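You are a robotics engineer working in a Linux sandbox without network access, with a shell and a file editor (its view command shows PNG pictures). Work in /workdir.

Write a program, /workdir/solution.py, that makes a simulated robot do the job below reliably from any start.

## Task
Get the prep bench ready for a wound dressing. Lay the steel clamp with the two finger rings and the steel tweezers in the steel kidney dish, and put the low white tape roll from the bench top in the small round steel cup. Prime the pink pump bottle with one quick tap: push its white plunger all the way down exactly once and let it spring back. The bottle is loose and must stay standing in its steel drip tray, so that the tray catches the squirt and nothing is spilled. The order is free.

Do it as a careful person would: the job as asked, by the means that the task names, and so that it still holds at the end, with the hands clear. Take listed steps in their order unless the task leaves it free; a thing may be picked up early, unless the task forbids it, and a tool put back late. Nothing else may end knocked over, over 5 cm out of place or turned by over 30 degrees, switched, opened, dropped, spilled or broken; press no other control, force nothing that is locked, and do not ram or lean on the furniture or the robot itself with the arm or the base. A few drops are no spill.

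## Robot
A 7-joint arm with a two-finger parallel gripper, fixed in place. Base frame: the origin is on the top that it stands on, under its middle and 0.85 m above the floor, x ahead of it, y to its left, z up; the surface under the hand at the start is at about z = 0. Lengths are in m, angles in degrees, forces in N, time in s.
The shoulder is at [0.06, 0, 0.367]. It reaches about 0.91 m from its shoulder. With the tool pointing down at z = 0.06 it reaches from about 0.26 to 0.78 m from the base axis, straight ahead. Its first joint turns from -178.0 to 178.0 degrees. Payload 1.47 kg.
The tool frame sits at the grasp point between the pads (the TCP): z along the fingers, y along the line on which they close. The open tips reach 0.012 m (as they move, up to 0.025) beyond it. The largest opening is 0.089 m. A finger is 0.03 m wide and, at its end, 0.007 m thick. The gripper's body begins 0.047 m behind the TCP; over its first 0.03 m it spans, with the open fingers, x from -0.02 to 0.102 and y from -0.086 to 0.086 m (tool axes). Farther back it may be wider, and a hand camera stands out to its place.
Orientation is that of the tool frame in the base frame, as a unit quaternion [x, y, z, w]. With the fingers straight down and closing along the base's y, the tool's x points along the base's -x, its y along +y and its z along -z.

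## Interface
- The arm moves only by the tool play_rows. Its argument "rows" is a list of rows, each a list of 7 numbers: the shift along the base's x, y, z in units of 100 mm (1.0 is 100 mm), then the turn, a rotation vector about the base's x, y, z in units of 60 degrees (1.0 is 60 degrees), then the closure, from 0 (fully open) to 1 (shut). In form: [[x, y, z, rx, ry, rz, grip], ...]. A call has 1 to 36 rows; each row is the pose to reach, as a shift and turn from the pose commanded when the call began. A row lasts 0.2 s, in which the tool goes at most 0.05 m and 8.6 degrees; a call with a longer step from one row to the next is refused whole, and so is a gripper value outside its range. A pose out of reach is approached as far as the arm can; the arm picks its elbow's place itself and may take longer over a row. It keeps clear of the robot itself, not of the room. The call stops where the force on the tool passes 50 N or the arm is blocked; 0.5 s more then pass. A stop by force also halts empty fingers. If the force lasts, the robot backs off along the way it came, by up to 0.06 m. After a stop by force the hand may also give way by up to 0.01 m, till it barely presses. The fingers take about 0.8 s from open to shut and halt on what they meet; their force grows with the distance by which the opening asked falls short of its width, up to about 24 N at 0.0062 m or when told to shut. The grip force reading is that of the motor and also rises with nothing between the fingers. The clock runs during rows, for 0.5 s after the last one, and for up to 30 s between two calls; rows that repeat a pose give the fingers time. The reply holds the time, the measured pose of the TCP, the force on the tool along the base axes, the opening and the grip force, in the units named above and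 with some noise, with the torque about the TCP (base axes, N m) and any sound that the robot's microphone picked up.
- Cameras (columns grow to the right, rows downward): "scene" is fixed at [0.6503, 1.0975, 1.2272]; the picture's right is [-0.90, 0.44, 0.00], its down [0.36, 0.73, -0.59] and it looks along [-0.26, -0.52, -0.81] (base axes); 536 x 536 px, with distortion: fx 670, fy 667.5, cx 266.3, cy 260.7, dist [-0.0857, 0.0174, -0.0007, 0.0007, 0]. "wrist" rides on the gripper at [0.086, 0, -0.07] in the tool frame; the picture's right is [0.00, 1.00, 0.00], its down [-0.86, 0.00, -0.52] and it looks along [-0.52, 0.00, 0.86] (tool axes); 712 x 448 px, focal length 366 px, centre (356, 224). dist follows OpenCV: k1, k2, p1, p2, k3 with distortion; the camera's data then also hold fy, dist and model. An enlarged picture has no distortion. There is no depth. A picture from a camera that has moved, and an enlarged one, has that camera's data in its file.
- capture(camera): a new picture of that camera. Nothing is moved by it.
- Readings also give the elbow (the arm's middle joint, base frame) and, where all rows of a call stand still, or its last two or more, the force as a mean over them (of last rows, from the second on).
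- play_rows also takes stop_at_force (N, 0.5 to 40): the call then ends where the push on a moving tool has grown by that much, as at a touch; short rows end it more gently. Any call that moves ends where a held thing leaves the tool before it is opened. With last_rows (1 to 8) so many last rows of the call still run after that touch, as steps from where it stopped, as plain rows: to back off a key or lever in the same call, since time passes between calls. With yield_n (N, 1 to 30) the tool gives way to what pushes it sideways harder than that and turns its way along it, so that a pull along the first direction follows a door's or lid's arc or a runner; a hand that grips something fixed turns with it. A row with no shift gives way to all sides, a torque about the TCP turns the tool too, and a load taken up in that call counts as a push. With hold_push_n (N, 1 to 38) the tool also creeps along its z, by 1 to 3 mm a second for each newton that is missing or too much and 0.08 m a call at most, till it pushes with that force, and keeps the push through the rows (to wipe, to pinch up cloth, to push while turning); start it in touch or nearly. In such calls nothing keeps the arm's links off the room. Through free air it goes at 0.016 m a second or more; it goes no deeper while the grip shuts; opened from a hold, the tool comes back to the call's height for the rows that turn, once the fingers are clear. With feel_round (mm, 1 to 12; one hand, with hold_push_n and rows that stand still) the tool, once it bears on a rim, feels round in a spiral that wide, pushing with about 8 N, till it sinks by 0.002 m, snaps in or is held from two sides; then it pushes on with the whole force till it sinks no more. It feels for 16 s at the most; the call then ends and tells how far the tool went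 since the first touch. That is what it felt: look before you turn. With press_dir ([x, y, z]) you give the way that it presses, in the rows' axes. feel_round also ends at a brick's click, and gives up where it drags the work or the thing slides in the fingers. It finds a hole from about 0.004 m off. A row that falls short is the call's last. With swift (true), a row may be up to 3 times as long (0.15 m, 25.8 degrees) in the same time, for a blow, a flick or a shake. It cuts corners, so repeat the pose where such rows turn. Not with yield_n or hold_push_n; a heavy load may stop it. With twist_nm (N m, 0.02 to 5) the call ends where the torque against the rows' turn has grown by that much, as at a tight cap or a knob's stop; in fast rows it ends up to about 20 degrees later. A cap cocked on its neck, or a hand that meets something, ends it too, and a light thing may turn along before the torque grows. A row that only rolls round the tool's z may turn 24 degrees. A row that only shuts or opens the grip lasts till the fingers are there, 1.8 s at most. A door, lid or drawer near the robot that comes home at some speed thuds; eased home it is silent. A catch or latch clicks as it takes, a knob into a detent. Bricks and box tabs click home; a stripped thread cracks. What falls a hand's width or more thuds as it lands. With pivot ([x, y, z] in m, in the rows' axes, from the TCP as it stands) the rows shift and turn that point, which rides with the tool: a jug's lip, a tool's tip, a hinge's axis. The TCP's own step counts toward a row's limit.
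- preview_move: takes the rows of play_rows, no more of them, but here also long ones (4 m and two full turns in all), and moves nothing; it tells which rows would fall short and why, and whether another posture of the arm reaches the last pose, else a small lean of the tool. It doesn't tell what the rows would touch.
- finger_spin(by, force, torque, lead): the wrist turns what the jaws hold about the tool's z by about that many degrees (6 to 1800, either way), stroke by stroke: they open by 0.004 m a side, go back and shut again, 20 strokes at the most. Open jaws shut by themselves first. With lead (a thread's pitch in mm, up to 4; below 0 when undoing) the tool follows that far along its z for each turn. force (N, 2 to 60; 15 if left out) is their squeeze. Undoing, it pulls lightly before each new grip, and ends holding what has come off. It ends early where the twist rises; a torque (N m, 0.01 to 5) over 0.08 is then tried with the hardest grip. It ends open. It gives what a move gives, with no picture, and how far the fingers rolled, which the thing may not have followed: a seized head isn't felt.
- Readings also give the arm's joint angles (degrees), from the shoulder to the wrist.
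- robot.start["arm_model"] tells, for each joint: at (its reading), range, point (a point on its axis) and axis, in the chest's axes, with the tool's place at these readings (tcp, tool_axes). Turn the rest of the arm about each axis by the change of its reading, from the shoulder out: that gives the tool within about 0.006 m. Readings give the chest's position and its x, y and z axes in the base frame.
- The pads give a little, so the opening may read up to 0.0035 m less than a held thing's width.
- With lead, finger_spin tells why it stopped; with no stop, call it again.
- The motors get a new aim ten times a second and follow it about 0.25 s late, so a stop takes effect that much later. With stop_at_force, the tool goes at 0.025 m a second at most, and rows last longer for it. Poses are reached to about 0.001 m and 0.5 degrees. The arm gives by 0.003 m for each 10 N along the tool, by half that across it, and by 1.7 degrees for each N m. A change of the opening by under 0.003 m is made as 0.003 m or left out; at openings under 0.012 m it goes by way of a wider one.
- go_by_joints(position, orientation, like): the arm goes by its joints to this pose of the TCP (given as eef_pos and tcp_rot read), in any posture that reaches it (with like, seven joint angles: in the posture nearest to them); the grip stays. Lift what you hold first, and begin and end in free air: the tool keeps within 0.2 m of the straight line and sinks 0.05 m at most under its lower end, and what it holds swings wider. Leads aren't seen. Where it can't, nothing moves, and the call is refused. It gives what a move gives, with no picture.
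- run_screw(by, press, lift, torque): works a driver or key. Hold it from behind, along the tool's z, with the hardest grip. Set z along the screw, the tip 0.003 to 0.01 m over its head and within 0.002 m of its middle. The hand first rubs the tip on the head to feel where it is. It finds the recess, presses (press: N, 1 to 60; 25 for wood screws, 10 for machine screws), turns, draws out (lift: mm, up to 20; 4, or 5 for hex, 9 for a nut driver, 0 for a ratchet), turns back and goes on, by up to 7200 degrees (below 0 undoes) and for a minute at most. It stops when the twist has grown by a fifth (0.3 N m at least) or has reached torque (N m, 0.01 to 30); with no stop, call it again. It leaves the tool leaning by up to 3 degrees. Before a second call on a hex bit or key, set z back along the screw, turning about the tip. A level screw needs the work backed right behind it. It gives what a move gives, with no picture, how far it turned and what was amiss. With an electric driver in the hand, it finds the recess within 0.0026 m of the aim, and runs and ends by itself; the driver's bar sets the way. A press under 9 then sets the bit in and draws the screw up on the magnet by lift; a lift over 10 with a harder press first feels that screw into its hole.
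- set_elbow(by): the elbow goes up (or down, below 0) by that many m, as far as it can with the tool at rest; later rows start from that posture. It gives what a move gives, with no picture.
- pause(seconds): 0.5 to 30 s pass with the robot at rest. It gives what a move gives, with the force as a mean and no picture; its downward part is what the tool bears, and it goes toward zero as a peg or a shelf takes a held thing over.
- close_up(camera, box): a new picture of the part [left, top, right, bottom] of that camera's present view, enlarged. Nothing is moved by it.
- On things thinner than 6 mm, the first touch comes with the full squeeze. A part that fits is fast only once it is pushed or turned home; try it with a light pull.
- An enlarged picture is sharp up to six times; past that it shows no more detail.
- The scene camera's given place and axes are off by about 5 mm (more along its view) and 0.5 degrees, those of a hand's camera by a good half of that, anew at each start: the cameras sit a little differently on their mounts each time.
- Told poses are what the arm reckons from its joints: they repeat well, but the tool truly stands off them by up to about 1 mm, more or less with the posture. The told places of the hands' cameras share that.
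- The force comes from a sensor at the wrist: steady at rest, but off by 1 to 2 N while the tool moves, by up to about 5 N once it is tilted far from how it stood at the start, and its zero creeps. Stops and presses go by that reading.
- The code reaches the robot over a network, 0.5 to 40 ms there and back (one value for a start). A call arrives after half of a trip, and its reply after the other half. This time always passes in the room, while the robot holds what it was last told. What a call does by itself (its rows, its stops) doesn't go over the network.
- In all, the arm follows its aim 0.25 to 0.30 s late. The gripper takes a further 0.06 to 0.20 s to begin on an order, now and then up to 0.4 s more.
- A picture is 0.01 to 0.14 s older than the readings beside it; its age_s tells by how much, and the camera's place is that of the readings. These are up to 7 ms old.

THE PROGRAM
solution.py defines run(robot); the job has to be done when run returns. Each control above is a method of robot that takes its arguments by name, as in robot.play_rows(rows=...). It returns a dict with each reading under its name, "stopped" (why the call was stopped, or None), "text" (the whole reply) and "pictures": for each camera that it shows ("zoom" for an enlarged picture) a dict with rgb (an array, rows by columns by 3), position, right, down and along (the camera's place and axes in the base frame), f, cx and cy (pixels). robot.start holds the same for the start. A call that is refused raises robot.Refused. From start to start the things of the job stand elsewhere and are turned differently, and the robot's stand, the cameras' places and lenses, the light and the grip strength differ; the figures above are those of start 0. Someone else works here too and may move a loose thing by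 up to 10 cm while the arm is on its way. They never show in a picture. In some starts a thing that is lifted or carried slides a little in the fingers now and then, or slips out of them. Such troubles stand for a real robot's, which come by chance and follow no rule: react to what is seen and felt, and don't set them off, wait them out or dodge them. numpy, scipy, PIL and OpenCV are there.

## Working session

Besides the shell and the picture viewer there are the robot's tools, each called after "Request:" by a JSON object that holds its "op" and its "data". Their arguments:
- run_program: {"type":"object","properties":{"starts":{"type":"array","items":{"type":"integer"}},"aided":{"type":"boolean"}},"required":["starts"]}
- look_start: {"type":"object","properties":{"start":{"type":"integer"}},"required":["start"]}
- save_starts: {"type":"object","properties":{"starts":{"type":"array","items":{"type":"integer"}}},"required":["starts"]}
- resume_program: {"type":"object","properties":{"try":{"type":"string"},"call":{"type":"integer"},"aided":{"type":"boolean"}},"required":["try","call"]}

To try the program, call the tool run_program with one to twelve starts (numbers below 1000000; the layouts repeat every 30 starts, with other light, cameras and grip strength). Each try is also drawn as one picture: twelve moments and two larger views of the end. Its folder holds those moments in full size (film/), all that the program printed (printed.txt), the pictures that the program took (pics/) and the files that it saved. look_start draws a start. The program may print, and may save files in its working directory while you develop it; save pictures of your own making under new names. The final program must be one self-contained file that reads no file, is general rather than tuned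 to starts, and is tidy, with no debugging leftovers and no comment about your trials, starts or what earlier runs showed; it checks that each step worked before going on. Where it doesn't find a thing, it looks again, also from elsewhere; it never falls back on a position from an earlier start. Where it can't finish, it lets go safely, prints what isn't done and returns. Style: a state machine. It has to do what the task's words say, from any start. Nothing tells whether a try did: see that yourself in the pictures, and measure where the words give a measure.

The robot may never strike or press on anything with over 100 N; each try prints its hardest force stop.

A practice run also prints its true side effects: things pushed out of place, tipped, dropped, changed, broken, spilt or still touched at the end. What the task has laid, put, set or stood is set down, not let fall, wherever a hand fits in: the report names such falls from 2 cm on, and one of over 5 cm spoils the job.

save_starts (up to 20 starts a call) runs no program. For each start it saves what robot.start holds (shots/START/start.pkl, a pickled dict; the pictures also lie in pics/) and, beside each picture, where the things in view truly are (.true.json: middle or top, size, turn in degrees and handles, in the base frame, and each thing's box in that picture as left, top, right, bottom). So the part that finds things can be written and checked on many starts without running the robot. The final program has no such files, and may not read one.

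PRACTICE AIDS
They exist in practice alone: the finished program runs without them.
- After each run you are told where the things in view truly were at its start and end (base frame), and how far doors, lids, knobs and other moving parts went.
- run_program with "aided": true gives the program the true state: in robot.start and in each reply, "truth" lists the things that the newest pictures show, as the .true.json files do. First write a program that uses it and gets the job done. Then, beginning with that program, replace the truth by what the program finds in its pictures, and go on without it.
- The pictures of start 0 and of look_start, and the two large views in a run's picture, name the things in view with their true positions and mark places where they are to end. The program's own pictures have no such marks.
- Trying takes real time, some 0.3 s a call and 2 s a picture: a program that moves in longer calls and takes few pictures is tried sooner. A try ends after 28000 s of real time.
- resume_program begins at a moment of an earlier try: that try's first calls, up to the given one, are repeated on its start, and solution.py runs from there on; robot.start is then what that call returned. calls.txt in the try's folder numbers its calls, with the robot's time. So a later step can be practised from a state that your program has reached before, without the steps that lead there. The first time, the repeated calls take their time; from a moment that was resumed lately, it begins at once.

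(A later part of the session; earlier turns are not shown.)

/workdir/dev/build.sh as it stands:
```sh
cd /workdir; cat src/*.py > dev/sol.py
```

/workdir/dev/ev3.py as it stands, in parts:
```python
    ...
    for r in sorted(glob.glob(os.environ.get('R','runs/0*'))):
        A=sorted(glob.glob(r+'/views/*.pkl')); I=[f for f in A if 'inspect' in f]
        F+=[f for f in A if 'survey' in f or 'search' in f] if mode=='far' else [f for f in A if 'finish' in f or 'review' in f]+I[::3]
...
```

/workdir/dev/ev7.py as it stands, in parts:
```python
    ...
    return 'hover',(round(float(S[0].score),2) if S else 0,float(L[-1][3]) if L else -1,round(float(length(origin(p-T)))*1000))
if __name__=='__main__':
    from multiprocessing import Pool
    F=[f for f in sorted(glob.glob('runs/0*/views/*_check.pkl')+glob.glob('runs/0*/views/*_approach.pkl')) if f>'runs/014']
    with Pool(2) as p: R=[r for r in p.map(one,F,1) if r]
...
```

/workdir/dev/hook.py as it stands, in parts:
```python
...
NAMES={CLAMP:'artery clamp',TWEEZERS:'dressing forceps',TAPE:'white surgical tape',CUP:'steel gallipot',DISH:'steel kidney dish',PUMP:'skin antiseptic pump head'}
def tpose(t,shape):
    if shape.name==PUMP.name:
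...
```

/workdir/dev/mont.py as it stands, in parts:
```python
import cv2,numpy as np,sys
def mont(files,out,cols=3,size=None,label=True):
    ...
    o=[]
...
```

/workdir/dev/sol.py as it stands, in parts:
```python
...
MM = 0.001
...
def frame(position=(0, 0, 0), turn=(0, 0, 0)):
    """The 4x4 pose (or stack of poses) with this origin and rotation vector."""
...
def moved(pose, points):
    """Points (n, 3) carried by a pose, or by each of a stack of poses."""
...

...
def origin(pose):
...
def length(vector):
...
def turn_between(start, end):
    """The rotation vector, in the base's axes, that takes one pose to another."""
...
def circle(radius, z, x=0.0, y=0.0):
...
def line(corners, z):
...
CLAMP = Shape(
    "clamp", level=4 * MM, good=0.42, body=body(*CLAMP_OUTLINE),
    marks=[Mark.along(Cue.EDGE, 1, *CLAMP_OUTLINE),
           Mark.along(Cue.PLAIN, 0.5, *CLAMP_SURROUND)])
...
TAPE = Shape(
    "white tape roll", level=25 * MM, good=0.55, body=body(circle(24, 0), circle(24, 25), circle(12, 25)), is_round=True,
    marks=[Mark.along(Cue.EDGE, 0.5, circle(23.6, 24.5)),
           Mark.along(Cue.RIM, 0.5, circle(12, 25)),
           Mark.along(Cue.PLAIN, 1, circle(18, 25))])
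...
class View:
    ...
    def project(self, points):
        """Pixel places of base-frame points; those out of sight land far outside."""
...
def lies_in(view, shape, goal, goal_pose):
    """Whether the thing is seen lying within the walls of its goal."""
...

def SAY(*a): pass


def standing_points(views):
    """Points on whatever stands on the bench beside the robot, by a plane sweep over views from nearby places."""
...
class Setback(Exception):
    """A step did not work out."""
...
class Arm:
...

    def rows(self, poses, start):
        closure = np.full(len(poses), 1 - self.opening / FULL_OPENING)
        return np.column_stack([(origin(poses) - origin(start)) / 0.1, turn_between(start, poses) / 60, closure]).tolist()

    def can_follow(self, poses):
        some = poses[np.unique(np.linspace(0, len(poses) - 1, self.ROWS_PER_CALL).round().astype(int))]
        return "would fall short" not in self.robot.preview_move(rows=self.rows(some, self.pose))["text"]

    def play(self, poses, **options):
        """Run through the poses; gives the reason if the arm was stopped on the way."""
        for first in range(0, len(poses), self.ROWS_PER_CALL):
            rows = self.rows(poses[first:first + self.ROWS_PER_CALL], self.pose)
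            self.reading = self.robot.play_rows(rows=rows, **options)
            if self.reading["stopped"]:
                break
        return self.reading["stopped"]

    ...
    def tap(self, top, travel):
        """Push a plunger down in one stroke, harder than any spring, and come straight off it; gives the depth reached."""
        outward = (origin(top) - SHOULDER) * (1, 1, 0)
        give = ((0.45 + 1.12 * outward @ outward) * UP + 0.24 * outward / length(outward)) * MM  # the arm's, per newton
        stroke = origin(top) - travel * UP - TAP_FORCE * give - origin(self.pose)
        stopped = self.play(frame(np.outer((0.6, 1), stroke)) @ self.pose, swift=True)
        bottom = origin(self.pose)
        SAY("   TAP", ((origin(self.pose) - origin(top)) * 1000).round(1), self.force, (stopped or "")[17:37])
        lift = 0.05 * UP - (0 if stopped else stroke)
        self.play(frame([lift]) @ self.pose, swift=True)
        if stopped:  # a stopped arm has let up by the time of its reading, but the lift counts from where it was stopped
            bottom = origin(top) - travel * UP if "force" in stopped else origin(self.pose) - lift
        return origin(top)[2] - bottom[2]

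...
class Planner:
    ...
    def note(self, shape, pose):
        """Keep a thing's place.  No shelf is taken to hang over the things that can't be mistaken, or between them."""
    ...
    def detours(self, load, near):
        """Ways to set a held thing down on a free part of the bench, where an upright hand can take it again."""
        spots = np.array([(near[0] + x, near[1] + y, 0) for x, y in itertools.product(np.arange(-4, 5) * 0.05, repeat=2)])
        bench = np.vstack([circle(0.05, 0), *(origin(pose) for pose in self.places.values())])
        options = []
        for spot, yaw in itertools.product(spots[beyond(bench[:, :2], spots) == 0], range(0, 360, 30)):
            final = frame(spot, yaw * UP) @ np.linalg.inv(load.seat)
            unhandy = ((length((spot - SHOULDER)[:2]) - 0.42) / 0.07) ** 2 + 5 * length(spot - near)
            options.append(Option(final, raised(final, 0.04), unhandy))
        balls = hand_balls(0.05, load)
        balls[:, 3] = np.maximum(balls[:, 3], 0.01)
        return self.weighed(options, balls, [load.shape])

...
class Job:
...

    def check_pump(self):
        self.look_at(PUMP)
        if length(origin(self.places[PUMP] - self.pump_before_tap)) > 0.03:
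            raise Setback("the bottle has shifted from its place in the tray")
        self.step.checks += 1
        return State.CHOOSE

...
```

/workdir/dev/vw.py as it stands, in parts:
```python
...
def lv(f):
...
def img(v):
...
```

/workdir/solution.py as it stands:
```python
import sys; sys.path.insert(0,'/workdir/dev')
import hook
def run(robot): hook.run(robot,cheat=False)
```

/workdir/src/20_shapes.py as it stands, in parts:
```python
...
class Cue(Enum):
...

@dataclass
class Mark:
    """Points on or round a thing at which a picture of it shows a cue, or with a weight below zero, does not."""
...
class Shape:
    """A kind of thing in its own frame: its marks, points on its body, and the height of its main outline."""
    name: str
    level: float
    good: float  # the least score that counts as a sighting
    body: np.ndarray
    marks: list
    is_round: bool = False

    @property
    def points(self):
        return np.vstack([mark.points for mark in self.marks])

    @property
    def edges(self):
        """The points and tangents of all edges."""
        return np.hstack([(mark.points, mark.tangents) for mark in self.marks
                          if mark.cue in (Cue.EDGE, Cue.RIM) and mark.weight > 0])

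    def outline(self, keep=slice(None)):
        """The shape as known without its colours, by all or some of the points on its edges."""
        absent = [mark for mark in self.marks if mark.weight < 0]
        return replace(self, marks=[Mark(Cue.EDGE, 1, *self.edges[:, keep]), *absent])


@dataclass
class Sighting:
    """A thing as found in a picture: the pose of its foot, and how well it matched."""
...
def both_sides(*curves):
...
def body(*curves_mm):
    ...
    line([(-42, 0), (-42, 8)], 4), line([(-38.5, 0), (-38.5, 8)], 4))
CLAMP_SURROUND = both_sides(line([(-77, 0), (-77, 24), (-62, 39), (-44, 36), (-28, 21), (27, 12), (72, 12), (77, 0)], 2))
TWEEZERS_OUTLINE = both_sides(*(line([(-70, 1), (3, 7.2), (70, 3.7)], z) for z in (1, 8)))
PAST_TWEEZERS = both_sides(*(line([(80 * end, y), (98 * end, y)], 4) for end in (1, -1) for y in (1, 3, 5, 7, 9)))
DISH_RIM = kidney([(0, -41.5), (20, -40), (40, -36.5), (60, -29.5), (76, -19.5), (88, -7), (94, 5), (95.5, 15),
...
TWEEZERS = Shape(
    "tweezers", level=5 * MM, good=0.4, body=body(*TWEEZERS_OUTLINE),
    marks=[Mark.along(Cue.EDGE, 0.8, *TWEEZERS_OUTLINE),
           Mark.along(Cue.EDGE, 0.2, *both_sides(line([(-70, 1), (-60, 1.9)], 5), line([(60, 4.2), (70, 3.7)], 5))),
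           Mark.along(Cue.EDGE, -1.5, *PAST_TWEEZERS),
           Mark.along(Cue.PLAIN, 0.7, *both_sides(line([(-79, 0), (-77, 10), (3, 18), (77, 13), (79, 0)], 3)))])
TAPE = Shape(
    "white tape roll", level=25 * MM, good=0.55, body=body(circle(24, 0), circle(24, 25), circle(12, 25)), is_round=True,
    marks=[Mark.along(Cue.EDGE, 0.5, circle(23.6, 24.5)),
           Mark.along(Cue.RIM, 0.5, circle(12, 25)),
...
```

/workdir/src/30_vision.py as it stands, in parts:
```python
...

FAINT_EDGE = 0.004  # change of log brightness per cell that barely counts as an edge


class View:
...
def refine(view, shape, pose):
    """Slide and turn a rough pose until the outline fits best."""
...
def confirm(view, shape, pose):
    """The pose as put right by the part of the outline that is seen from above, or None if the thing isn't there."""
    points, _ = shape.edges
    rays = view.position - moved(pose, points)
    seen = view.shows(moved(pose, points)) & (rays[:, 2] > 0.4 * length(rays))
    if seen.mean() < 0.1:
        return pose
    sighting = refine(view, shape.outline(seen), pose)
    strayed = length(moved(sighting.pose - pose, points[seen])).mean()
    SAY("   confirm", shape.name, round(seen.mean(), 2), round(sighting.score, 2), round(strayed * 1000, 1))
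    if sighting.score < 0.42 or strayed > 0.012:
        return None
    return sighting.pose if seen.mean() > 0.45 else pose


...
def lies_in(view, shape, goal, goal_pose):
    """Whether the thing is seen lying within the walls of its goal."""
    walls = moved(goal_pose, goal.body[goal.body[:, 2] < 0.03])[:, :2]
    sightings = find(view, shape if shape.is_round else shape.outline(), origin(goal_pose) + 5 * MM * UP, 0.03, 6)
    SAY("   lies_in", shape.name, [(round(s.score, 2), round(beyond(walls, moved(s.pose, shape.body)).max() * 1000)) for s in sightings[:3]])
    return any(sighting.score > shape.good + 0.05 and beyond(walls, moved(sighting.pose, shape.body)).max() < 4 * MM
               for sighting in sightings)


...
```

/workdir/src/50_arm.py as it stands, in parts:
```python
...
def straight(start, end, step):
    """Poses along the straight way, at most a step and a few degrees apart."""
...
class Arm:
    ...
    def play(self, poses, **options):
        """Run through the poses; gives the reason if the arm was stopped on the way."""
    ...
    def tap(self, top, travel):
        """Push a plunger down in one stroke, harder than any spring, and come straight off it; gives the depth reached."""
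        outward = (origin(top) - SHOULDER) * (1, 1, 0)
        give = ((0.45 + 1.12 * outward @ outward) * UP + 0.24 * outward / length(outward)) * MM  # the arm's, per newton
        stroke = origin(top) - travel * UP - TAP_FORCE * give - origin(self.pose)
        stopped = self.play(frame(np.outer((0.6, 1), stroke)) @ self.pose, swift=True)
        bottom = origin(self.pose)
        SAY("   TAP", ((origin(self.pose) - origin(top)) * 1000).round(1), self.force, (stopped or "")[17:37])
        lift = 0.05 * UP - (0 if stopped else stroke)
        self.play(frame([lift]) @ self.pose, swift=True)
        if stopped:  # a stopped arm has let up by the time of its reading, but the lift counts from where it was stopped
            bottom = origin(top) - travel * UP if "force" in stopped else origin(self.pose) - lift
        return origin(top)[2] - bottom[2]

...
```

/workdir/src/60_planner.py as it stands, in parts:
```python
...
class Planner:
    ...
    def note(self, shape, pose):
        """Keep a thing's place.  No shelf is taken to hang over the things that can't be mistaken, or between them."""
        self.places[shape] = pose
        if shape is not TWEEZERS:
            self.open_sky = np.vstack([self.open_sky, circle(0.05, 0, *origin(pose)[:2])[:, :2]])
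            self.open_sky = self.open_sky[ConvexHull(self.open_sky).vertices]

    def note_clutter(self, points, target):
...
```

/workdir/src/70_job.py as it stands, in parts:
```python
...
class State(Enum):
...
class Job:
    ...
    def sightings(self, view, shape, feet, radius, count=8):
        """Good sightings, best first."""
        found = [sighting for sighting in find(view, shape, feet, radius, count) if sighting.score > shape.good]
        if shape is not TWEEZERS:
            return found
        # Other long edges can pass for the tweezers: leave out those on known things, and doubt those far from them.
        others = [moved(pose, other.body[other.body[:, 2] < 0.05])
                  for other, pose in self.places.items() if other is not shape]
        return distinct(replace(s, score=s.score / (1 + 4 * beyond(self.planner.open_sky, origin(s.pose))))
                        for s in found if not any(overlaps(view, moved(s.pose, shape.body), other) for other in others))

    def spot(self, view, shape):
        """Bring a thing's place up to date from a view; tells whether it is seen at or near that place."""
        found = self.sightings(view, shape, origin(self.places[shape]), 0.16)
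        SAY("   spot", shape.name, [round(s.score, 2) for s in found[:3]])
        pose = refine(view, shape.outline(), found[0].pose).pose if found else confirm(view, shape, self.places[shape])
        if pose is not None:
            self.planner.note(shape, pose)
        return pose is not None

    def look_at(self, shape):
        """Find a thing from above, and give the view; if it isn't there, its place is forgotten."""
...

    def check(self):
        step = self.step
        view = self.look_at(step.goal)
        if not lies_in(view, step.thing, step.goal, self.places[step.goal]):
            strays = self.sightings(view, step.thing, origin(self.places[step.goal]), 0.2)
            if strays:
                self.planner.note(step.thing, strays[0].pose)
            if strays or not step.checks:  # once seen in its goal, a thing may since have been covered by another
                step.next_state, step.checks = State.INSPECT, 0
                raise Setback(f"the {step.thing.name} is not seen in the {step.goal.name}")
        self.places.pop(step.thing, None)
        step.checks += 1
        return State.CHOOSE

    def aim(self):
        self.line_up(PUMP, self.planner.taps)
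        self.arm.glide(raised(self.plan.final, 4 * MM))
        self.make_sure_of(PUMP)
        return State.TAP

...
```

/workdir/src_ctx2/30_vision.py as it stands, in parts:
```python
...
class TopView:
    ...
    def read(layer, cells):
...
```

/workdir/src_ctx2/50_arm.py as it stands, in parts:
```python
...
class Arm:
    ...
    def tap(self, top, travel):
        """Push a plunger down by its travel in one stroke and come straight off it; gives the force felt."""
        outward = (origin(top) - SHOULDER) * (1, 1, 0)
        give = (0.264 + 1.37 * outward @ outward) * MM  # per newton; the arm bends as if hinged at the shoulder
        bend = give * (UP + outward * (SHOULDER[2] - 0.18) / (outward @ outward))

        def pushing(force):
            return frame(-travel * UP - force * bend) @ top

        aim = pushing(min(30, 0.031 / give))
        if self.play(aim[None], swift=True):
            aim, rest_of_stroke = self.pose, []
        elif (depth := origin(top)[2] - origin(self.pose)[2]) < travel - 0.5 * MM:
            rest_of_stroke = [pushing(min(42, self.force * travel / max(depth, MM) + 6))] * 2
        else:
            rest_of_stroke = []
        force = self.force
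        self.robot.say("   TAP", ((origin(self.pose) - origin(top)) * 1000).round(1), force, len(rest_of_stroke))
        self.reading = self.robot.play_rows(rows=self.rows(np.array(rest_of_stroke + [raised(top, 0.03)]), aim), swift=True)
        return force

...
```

```bash
cd /workdir; python3 - <<'E'
p='src/20_shapes.py'; s=open(p).read()
a=s.index('    @property\n    def edges(self'); b=s.index('@dataclass\nclass Sighting')
s=s[:a]+'''    def outline(self, keep=slice(None)):
        """The shape as known by its bare edges alone, or by some of their points."""
        edges = np.hstack([(mark.points, mark.tangents) for mark in self.marks
                           if mark.cue in (Cue.EDGE, Cue.RIM) and mark.weight > 0])
        return replace(self, marks=[Mark(Cue.EDGE, 1, *edges[:, keep])])


'''+s[b:]
open(p,'w').write(s)
p='src/30_vision.py'; s=open(p).read()
s=s.replace("    points, _ = shape.edges\n","    points = shape.outline().points\n")
open(p,'w').write(s)
p='src/70_job.py'; s=open(p).read()
s=s.replace('''        pose = refine(view, shape.outline(), found[0].pose).pose if found else confirm(view, shape, self.places[shape])
''','''        if found:
            pose = refine(view, shape.outline(), found[0].pose).pose
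        else:
            pose = None if shape.is_plain else confirm(view, shape, self.places[shape])
''')
s=s.replace("is_plain","has_lookalikes")
s=s.replace('''        """Good sightings, best first."""''','''        """Good sightings, best first.  Lookalikes are left out on known things, and doubted far from them."""''')
s=s.replace('''        if shape is not TWEEZERS:
            return found
        # Other long edges can pass for the tweezers: leave out those on known things, and doubt those far from them.
''','''        if not shape.has_lookalikes:
            return found
''')
open(p,'w').write(s)
p='src/60_planner.py'; s=open(p).read()
s=s.replace("        if shape is not TWEEZERS:\n","        if not shape.has_lookalikes:\n")
open(p,'w').write(s)
p='src/20_shapes.py'; s=open(p).read()
s=s.replace("    is_round: bool = False\n","    is_round: bool = False\n    has_lookalikes: bool = False  # the straight edges of other things can pass for it\n")
s=s.replace("body=body(*TWEEZERS_OUTLINE),\n","body=body(*TWEEZERS_OUTLINE), has_lookalikes=True,\n")
open(p,'w').write(s)
E
sh dev/build.sh; python3 dev/ev7.py; python3 dev/ev4.py near 4 tweez
```

```text
top [0.46, 0.47, 0.48, 0.48, 0.63, 0.68, 0.68, 0.71, 0.73, 0.73, 0.74, 0.75, 0.76, 0.77]
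under [0, 0, 0, 0.52, 0.62, 0.65, 0.67, 0.67, 0.68, 0.68, 0.68, 0.69, 0.69, 0.7]
hover [(0.63, 0.68, 7), (0.63, 0.87, 8), (0.69, 0.92, 6), (0.71, 0.72, 0), (0.71, 0.74, 8), (0.71, 0.75, 3), (0.75, 0.82, 2), (0.78, 0.83, 2), (0.78, 0.95, 2), (0.8, 0.97, 4), (0.83, 0.88, 3), (0.84, 0.86, 6), (0.85, 0.9, 3), (0.88, 0.89, 3)]
max err [6, 6, 7, 8, 8]
```

View /workdir/dev/a.png

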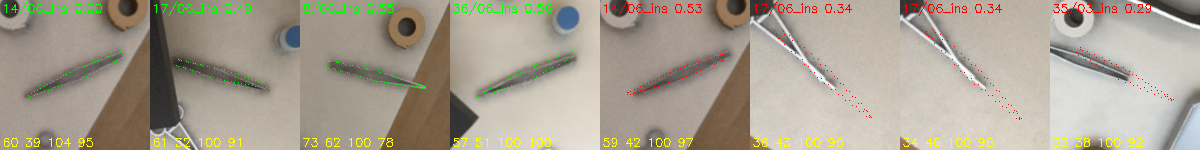

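```bash
cd /workdir; cat > dev/ev8.py <<'E'
"""lies_in scores, positives and negatives, with worst crops"""
from vw import *
def one(f):
    v=lv(f); d=v.d; out=[]
    for sh,g in((TWEEZERS,DISH),(CLAMP,DISH),(TAPE,CUP)):
        if NAMES[g] not in d['truth'] or NAMES[sh] not in d['truth']: continue
        G=tpose(d['truth'][NAMES[g]],g); G[2,3]=0; T=tpose(d['truth'][NAMES[sh]],sh)
        if length(v.project(origin(G))-v.size/2)>110 or d['load']: continue
        L=[]; sol.SAY=lambda *a:L.append(a); G=sol.refine(v,g,G).pose; sol.lies_in(v,sh,g,G); pos=length((origin(T)-origin(G))[:2])<0.04
        other=g is DISH and length((np.array(d['truth'][NAMES[CLAMP if sh is TWEEZERS else TWEEZERS]]['centre'])-origin(G))[:2])<0.04
        c=v.project(origin(G)).astype(int); im=cv2.getRectSubPix(img(v),(230,230),tuple(map(float,c)))
        out.append((sh.name,bool(other),bool(pos),max([0]+[float(a) for a,b in L[-1][2] if b<4]),f,im))
    return out
if __name__=='__main__':
    from multiprocessing import Pool
    F=[]
    for r in sorted(glob.glob('runs/0*')):
        A=sorted(glob.glob(r+'/views/*.pkl'))
        if r>'runs/014': F+=[f for f in A if 'inspect' in f][::3]+[f for f in A if 'check.' in f]
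    with Pool(2) as p: R=sum(p.map(one,F,1),[])
    for k in sorted({r[:2] for r in R}):
        g=[r for r in R if r[:2]==k]; print(k,'pos',sorted(r[3] for r in g if r[2])[:10],'neg',sorted(r[3] for r in g if not r[2])[::-1][:5])
    o=[]
    for pos in(True,False):
        for r in sorted((r for r in R if r[0]=='tweezers' and r[2]==pos and not(pos and r[1])),key=lambda r:r[3]*(1 if pos else -1))[:12:2]:
            cv2.putText(r[5],f'{r[4][14:16]} {r[3]}',(2,14),0,0.5,(0,255,255),1); o.append(r[5])
    mont(o,'dev/a.png',6)
E
python3 dev/ev8.py
```

```text
('clamp', False) pos [0.85, 0.86, 0.86, 0.87, 0.87, 0.87, 0.88, 0.88] neg [0, 0, 0, 0, 0]
('clamp', True) pos [0.74, 0.75, 0.76, 0.77, 0.77, 0.78, 0.81, 0.81, 0.82, 0.82] neg [0.44, 0.43, 0.43, 0.43, 0.34]
('tweezers', False) pos [0.35, 0.39, 0.42, 0.43, 0.44, 0.44, 0.46, 0.47, 0.47, 0.47] neg [0, 0, 0, 0, 0]
('tweezers', True) pos [0, 0, 0, 0, 0, 0, 0, 0, 0.52, 0.56] neg [0.66, 0.65, 0.64, 0.63, 0.63]
('white tape roll', False) pos [0.96, 0.96, 0.96, 0.96, 0.96, 0.96, 0.96, 0.96, 0.96, 0.96] neg [0.44, 0.39, 0.38, 0.34, 0.32]
```

View /workdir/dev/a.png

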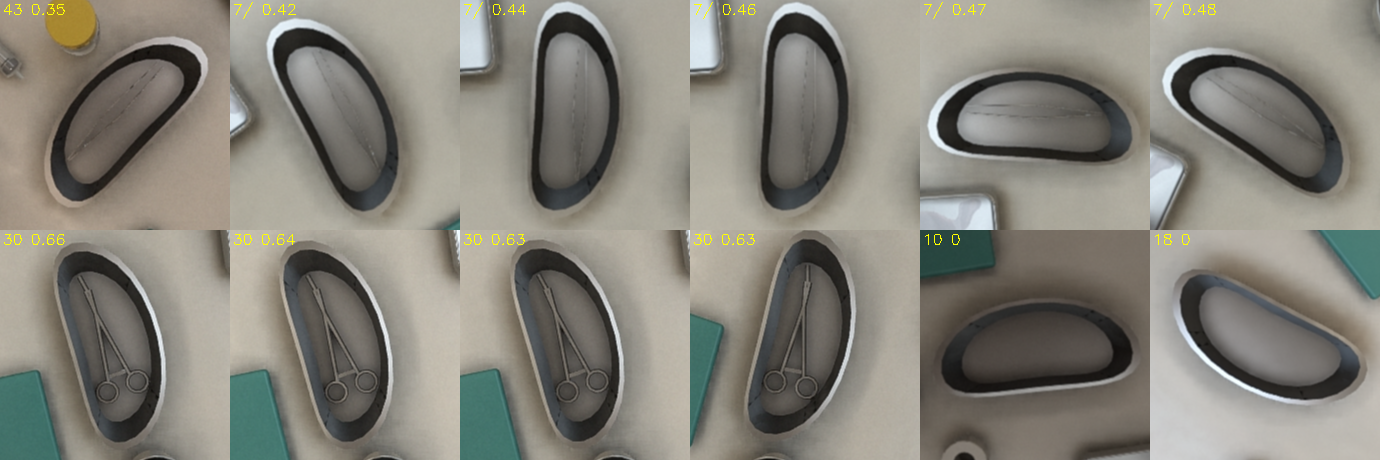

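```bash
cd /workdir; python3 - <<'E'
p='src/30_vision.py'; s=open(p).read()
s=s.replace('''FAINT_EDGE = 0.004  # change of log brightness per cell that barely counts as an edge
''','''FAINT_EDGE = 0.004  # change of log brightness per cell that barely counts as an edge
GOOD_IN_GOAL = {TWEEZERS: 0.25, CLAMP: 0.52, TAPE: 0.6}  # the least scores for things that lie on steel
''')
s=s.replace("sighting.score > shape.good + 0.05 and","sighting.score > GOOD_IN_GOAL[shape] and")
open(p,'w').write(s)
p='src/70_job.py'; s=open(p).read()
a=s.index('    def check(self):'); b=s.index('    def aim(self):')
s=s[:a]+'''    def check(self):
        step = self.step
        view = self.look_at(step.goal)
        if not lies_in(view, step.thing, step.goal, self.places[step.goal]):
            trouble = f"the {step.thing.name} is not seen in the {step.goal.name}"
            strays = self.sightings(view, step.thing, origin(self.places[step.goal]), 0.2)
            if strays:
                self.planner.note(step.thing, strays[0].pose)
            if strays or step.trouble == trouble:  # it is seen elsewhere, or missed from two viewpoints
                step.next_state, step.checks = State.INSPECT, 0
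            if not step.checks:  # once seen in its goal, a thing may since have been covered by another
                raise Setback(trouble)
        self.places.pop(step.thing, None)
        step.checks, step.trouble = step.checks + 1, ""
        return State.CHOOSE

'''+s[b:]
open(p,'w').write(s)
E
sh dev/build.sh; (R='runs/0[12][27]_start[3-7]?' python3 dev/ev3.py far sweep clamp tape cup dish pump;  R='runs/0[12][27]_start[3-7]?' python3 dev/ev3.py near sweep clamp tape cup dish pump; echo real) > /tmp/far.txt 2>&1 &
sleep 570; cat /tmp/far.txt
```

```text
(no output)
```

```bash
cd /workdir; cat > /tmp/a.py <<'E'
import sys; sys.path.insert(0,'/workdir/dev')
from vw import *
A=[];B=[]
for r in ['017_start31','017_start7','022_start35','022_start40','022_start41','022_start47']:
    F=sorted(glob.glob(f'runs/{r}/views/*.pkl')); i=[k for k,f in enumerate(F) if 'aim' in f][0]
    for L,f in((A,F[i-3]),(B,[f for f in F if 'check_pump' in f][0])):
        v=lv(f); c=v.project(moved(tpose(v.d['truth'][NAMES[PUMP]],PUMP),np.array([[.07,0,0]]))[0])
        im=cv2.getRectSubPix(img(v),(230,230),tuple(map(float,c))); cv2.putText(im,r[4:],(2,14),0,0.5,(0,255,255),1); L.append(im)
mont(A+B,'dev/a.png',6)
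E
python3 /tmp/a.py; cat /tmp/far.txt
```

```text
(no output)
```

View /workdir/dev/a.png

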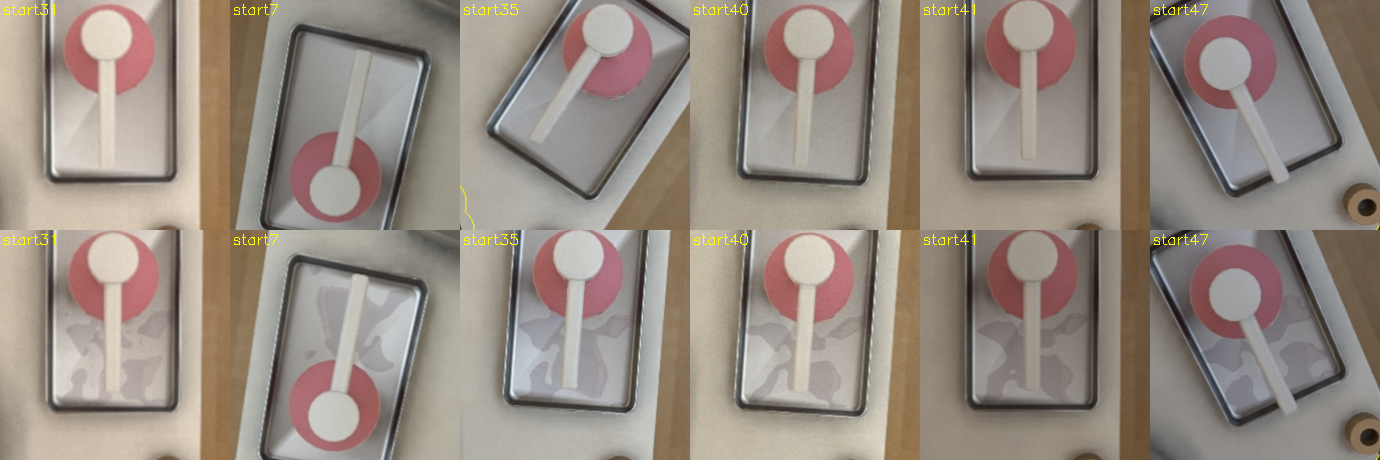

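```bash
cd /workdir; python3 - <<'E'
p='src/50_arm.py'; s=open(p).read()
s=s.replace("stopped = self.play(frame(np.outer((0.6, 1), stroke)) @ self.pose, swift=True)","stopped = self.play(straight(self.pose, frame(stroke) @ self.pose, 0.028), swift=True)")
open(p,'w').write(s)
E
for i in $(seq 57); do grep -q real /tmp/far.txt && break; sleep 10; done; cat /tmp/far.txt
```

```text
clamp     scene n=15 true 0.62 0.62 0.65 0.66 med 0.72 | false 0.42 0.41 0.41 | err 9.0 30.2 8.3s
clamp     wide  n= 7 true 0.62 0.70 0.74 0.82 med 0.82 | false 0.38 0.36 0.35 | err 4.4 5.7 7.6s
kidney di scene n=15 true 0.54 0.57 0.58 0.59 med 0.66 | false 0.35 0.33 0.24 | err 8.6 20.0 16.9s
kidney di wide  n= 5 true 0.54 0.59 0.68 0.72 med 0.68 | false 0.25 0.24 0.21 | err 3.0 7.9 15.7s
pump bott scene n=14 true 0.54 0.56 0.58 0.59 med 0.63 | false 0.02 0.02 0.02 | err 6.2 13.5 15.6s
pump bott wide  n= 3 true 0.37 0.53 0.59 med 0.53 | false -0.09 -0.09 -0.09 | err 4.0 6.2 8.9s
steel cup scene n=15 true 0.66 0.72 0.74 0.76 med 0.79 | false 0.49 0.45 0.41 | err 9.2 32.0 1.7s
steel cup wide  n= 3 true 0.75 0.79 0.88 med 0.79 | false 0.38 0.35 0.34 | err 4.7 5.2 1.4s
white tap scene n=15 true 0.81 0.86 0.89 0.90 med 0.94 | false 0.43 0.43 0.41 | err 8.2 20.3 1.3s
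white tap wide  n= 9 true 0.85 0.85 0.89 0.93 med 0.95 | false 0.39 0.36 0.32 | err 3.9 7.1 0.9s
clamp     look  n=29 true 0.52 0.55 0.56 0.57 med 0.71 | false 0.34 0.34 0.34 | err 3.3 6.8 0.9s
kidney di look  n=43 true 0.77 0.79 0.83 0.84 med 0.91 | false 0.24 0.23 0.23 | err 2.7 7.0 1.8s
pump bott look  n=14 true 0.62 0.63 0.63 0.64 med 0.68 | false -0.08 -0.12 -0.14 | err 2.9 6.7 1.2s
steel cup look  n=44 true 0.85 0.88 0.89 0.90 med 0.96 | false 0.40 0.39 0.38 | err 2.7 6.8 0.3s
white tap look  n=56 true 0.78 0.83 0.85 0.85 med 0.94 | false 0.37 0.36 0.34 | err 2.9 6.9 0.1s
real
```

```bash
cd /workdir; cat > dev/final.py <<'E'
import glob,re
s=''.join(open(f).read() for f in sorted(glob.glob('/workdir/src/*.py')))
s=s.replace('def SAY(*a): pass\n\n\n','')
s=''.join(l for l in s.splitlines(True) if not l.strip().startswith('SAY('))
assert 'SAY' not in s
s=re.sub(r'\n{4,}','\n\n\n',s).rstrip()+'\n'
open('/workdir/solution.py','w').write(s); compile(s,'s','exec')
print(len(s.splitlines()),'lines; long:',[(i+1,len(l)) for i,l in enumerate(s.splitlines()) if len(l)>120])
E
sh dev/build.sh; python3 dev/final.py; python3 -m pyflakes solution.py 2>&1 | head; python3 -c "import solution"; timeout 500 python3 dev/fake.py 0 2>&1 | tail -5 | cut -c1-300
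```

```text
1282 lines; long: [(161, 121), (183, 121), (619, 122), (655, 123), (663, 121), (894, 122)]
python3.13: No module named pyflakes
0 grasps 3 t=226 Done: lay the tweezers in the kidney dish.|Done: lay the clamp in the kidney dish.|Done: put the white tape roll in the steel cup.|NOT done: prime the pump bottle; the fingers missed the plunger.
```

```bash
cd /workdir; python3 - <<'E'
import glob
R=[('PAST_TWEEZERS = both_sides(*(line([(80 * end, y), (98 * end, y)], 4) for end in (1, -1) for y in (1, 3, 5, 7, 9)))','PAST_TWEEZERS = both_sides(*(line([(80 * end, y), (98 * end, y)], 4) for end in (1, -1) for y in range(1, 10, 2)))'),
('CLAMP_SURROUND = both_sides(line(','CLAMP_SURROUND = both_sides(\n    line('),
('''good=0.55, body=body(circle(24, 0), circle(24, 25), circle(12, 25)), is_round=True,
''','''good=0.55, is_round=True,
    body=body(circle(24, 0), circle(24, 25), circle(12, 25)),
'''),
('''        return np.column_stack([(origin(poses) - origin(start)) / 0.1, turn_between(start, poses) / 60, closure]).tolist()''','''        return np.column_stack([origin(poses - self.pose) / 0.1, turn_between(self.pose, poses) / 60, closure]).tolist()'''),
('def rows(self, poses, start):','def rows(self, poses):'),('self.rows(some, self.pose)','self.rows(some)'),('first + self.ROWS_PER_CALL], self.pose)','first + self.ROWS_PER_CALL])'),
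('Push a plunger down in one stroke, harder than any spring, and come straight off it; gives the depth reached.','Push a plunger down in one stroke, harder than its spring, and come off it; gives the depth reached.'),
("* MM  # the arm's, per newton","* MM  # per newton"),
("give = ((0.45","sag = ((0.45"),("TAP_FORCE * give","TAP_FORCE * sag"),
('''        spots = np.array([(near[0] + x, near[1] + y, 0) for x, y in itertools.product(np.arange(-4, 5) * 0.05, repeat=2)])
''','''        shifts = np.arange(-4, 5) * 0.05
        spots = np.array(list(itertools.product(near[0] + shifts, near[1] + shifts, [0])))
''')]
for a,b in R:
    n=0
    for f in glob.glob('src/*.py'):
        s=open(f).read(); n+=s.count(a); open(f,'w').write(s.replace(a,b))
    assert n==1,a
E
sh dev/build.sh; python3 dev/final.py; timeout 500 python3 dev/fake.py 3 2>&1 | tail -5 | cut -c1-200; rm -rf src_ctx2; cp -r src src_v1
```

```text
1285 lines; long: [(665, 121)]
3 grasps 3 t=217 Done: lay the tweezers in the kidney dish.|Done: lay the clamp in the kidney dish.|Done: put the white tape roll in the steel cup.|NOT done: prime the pump bottle; the fingers missed 
```

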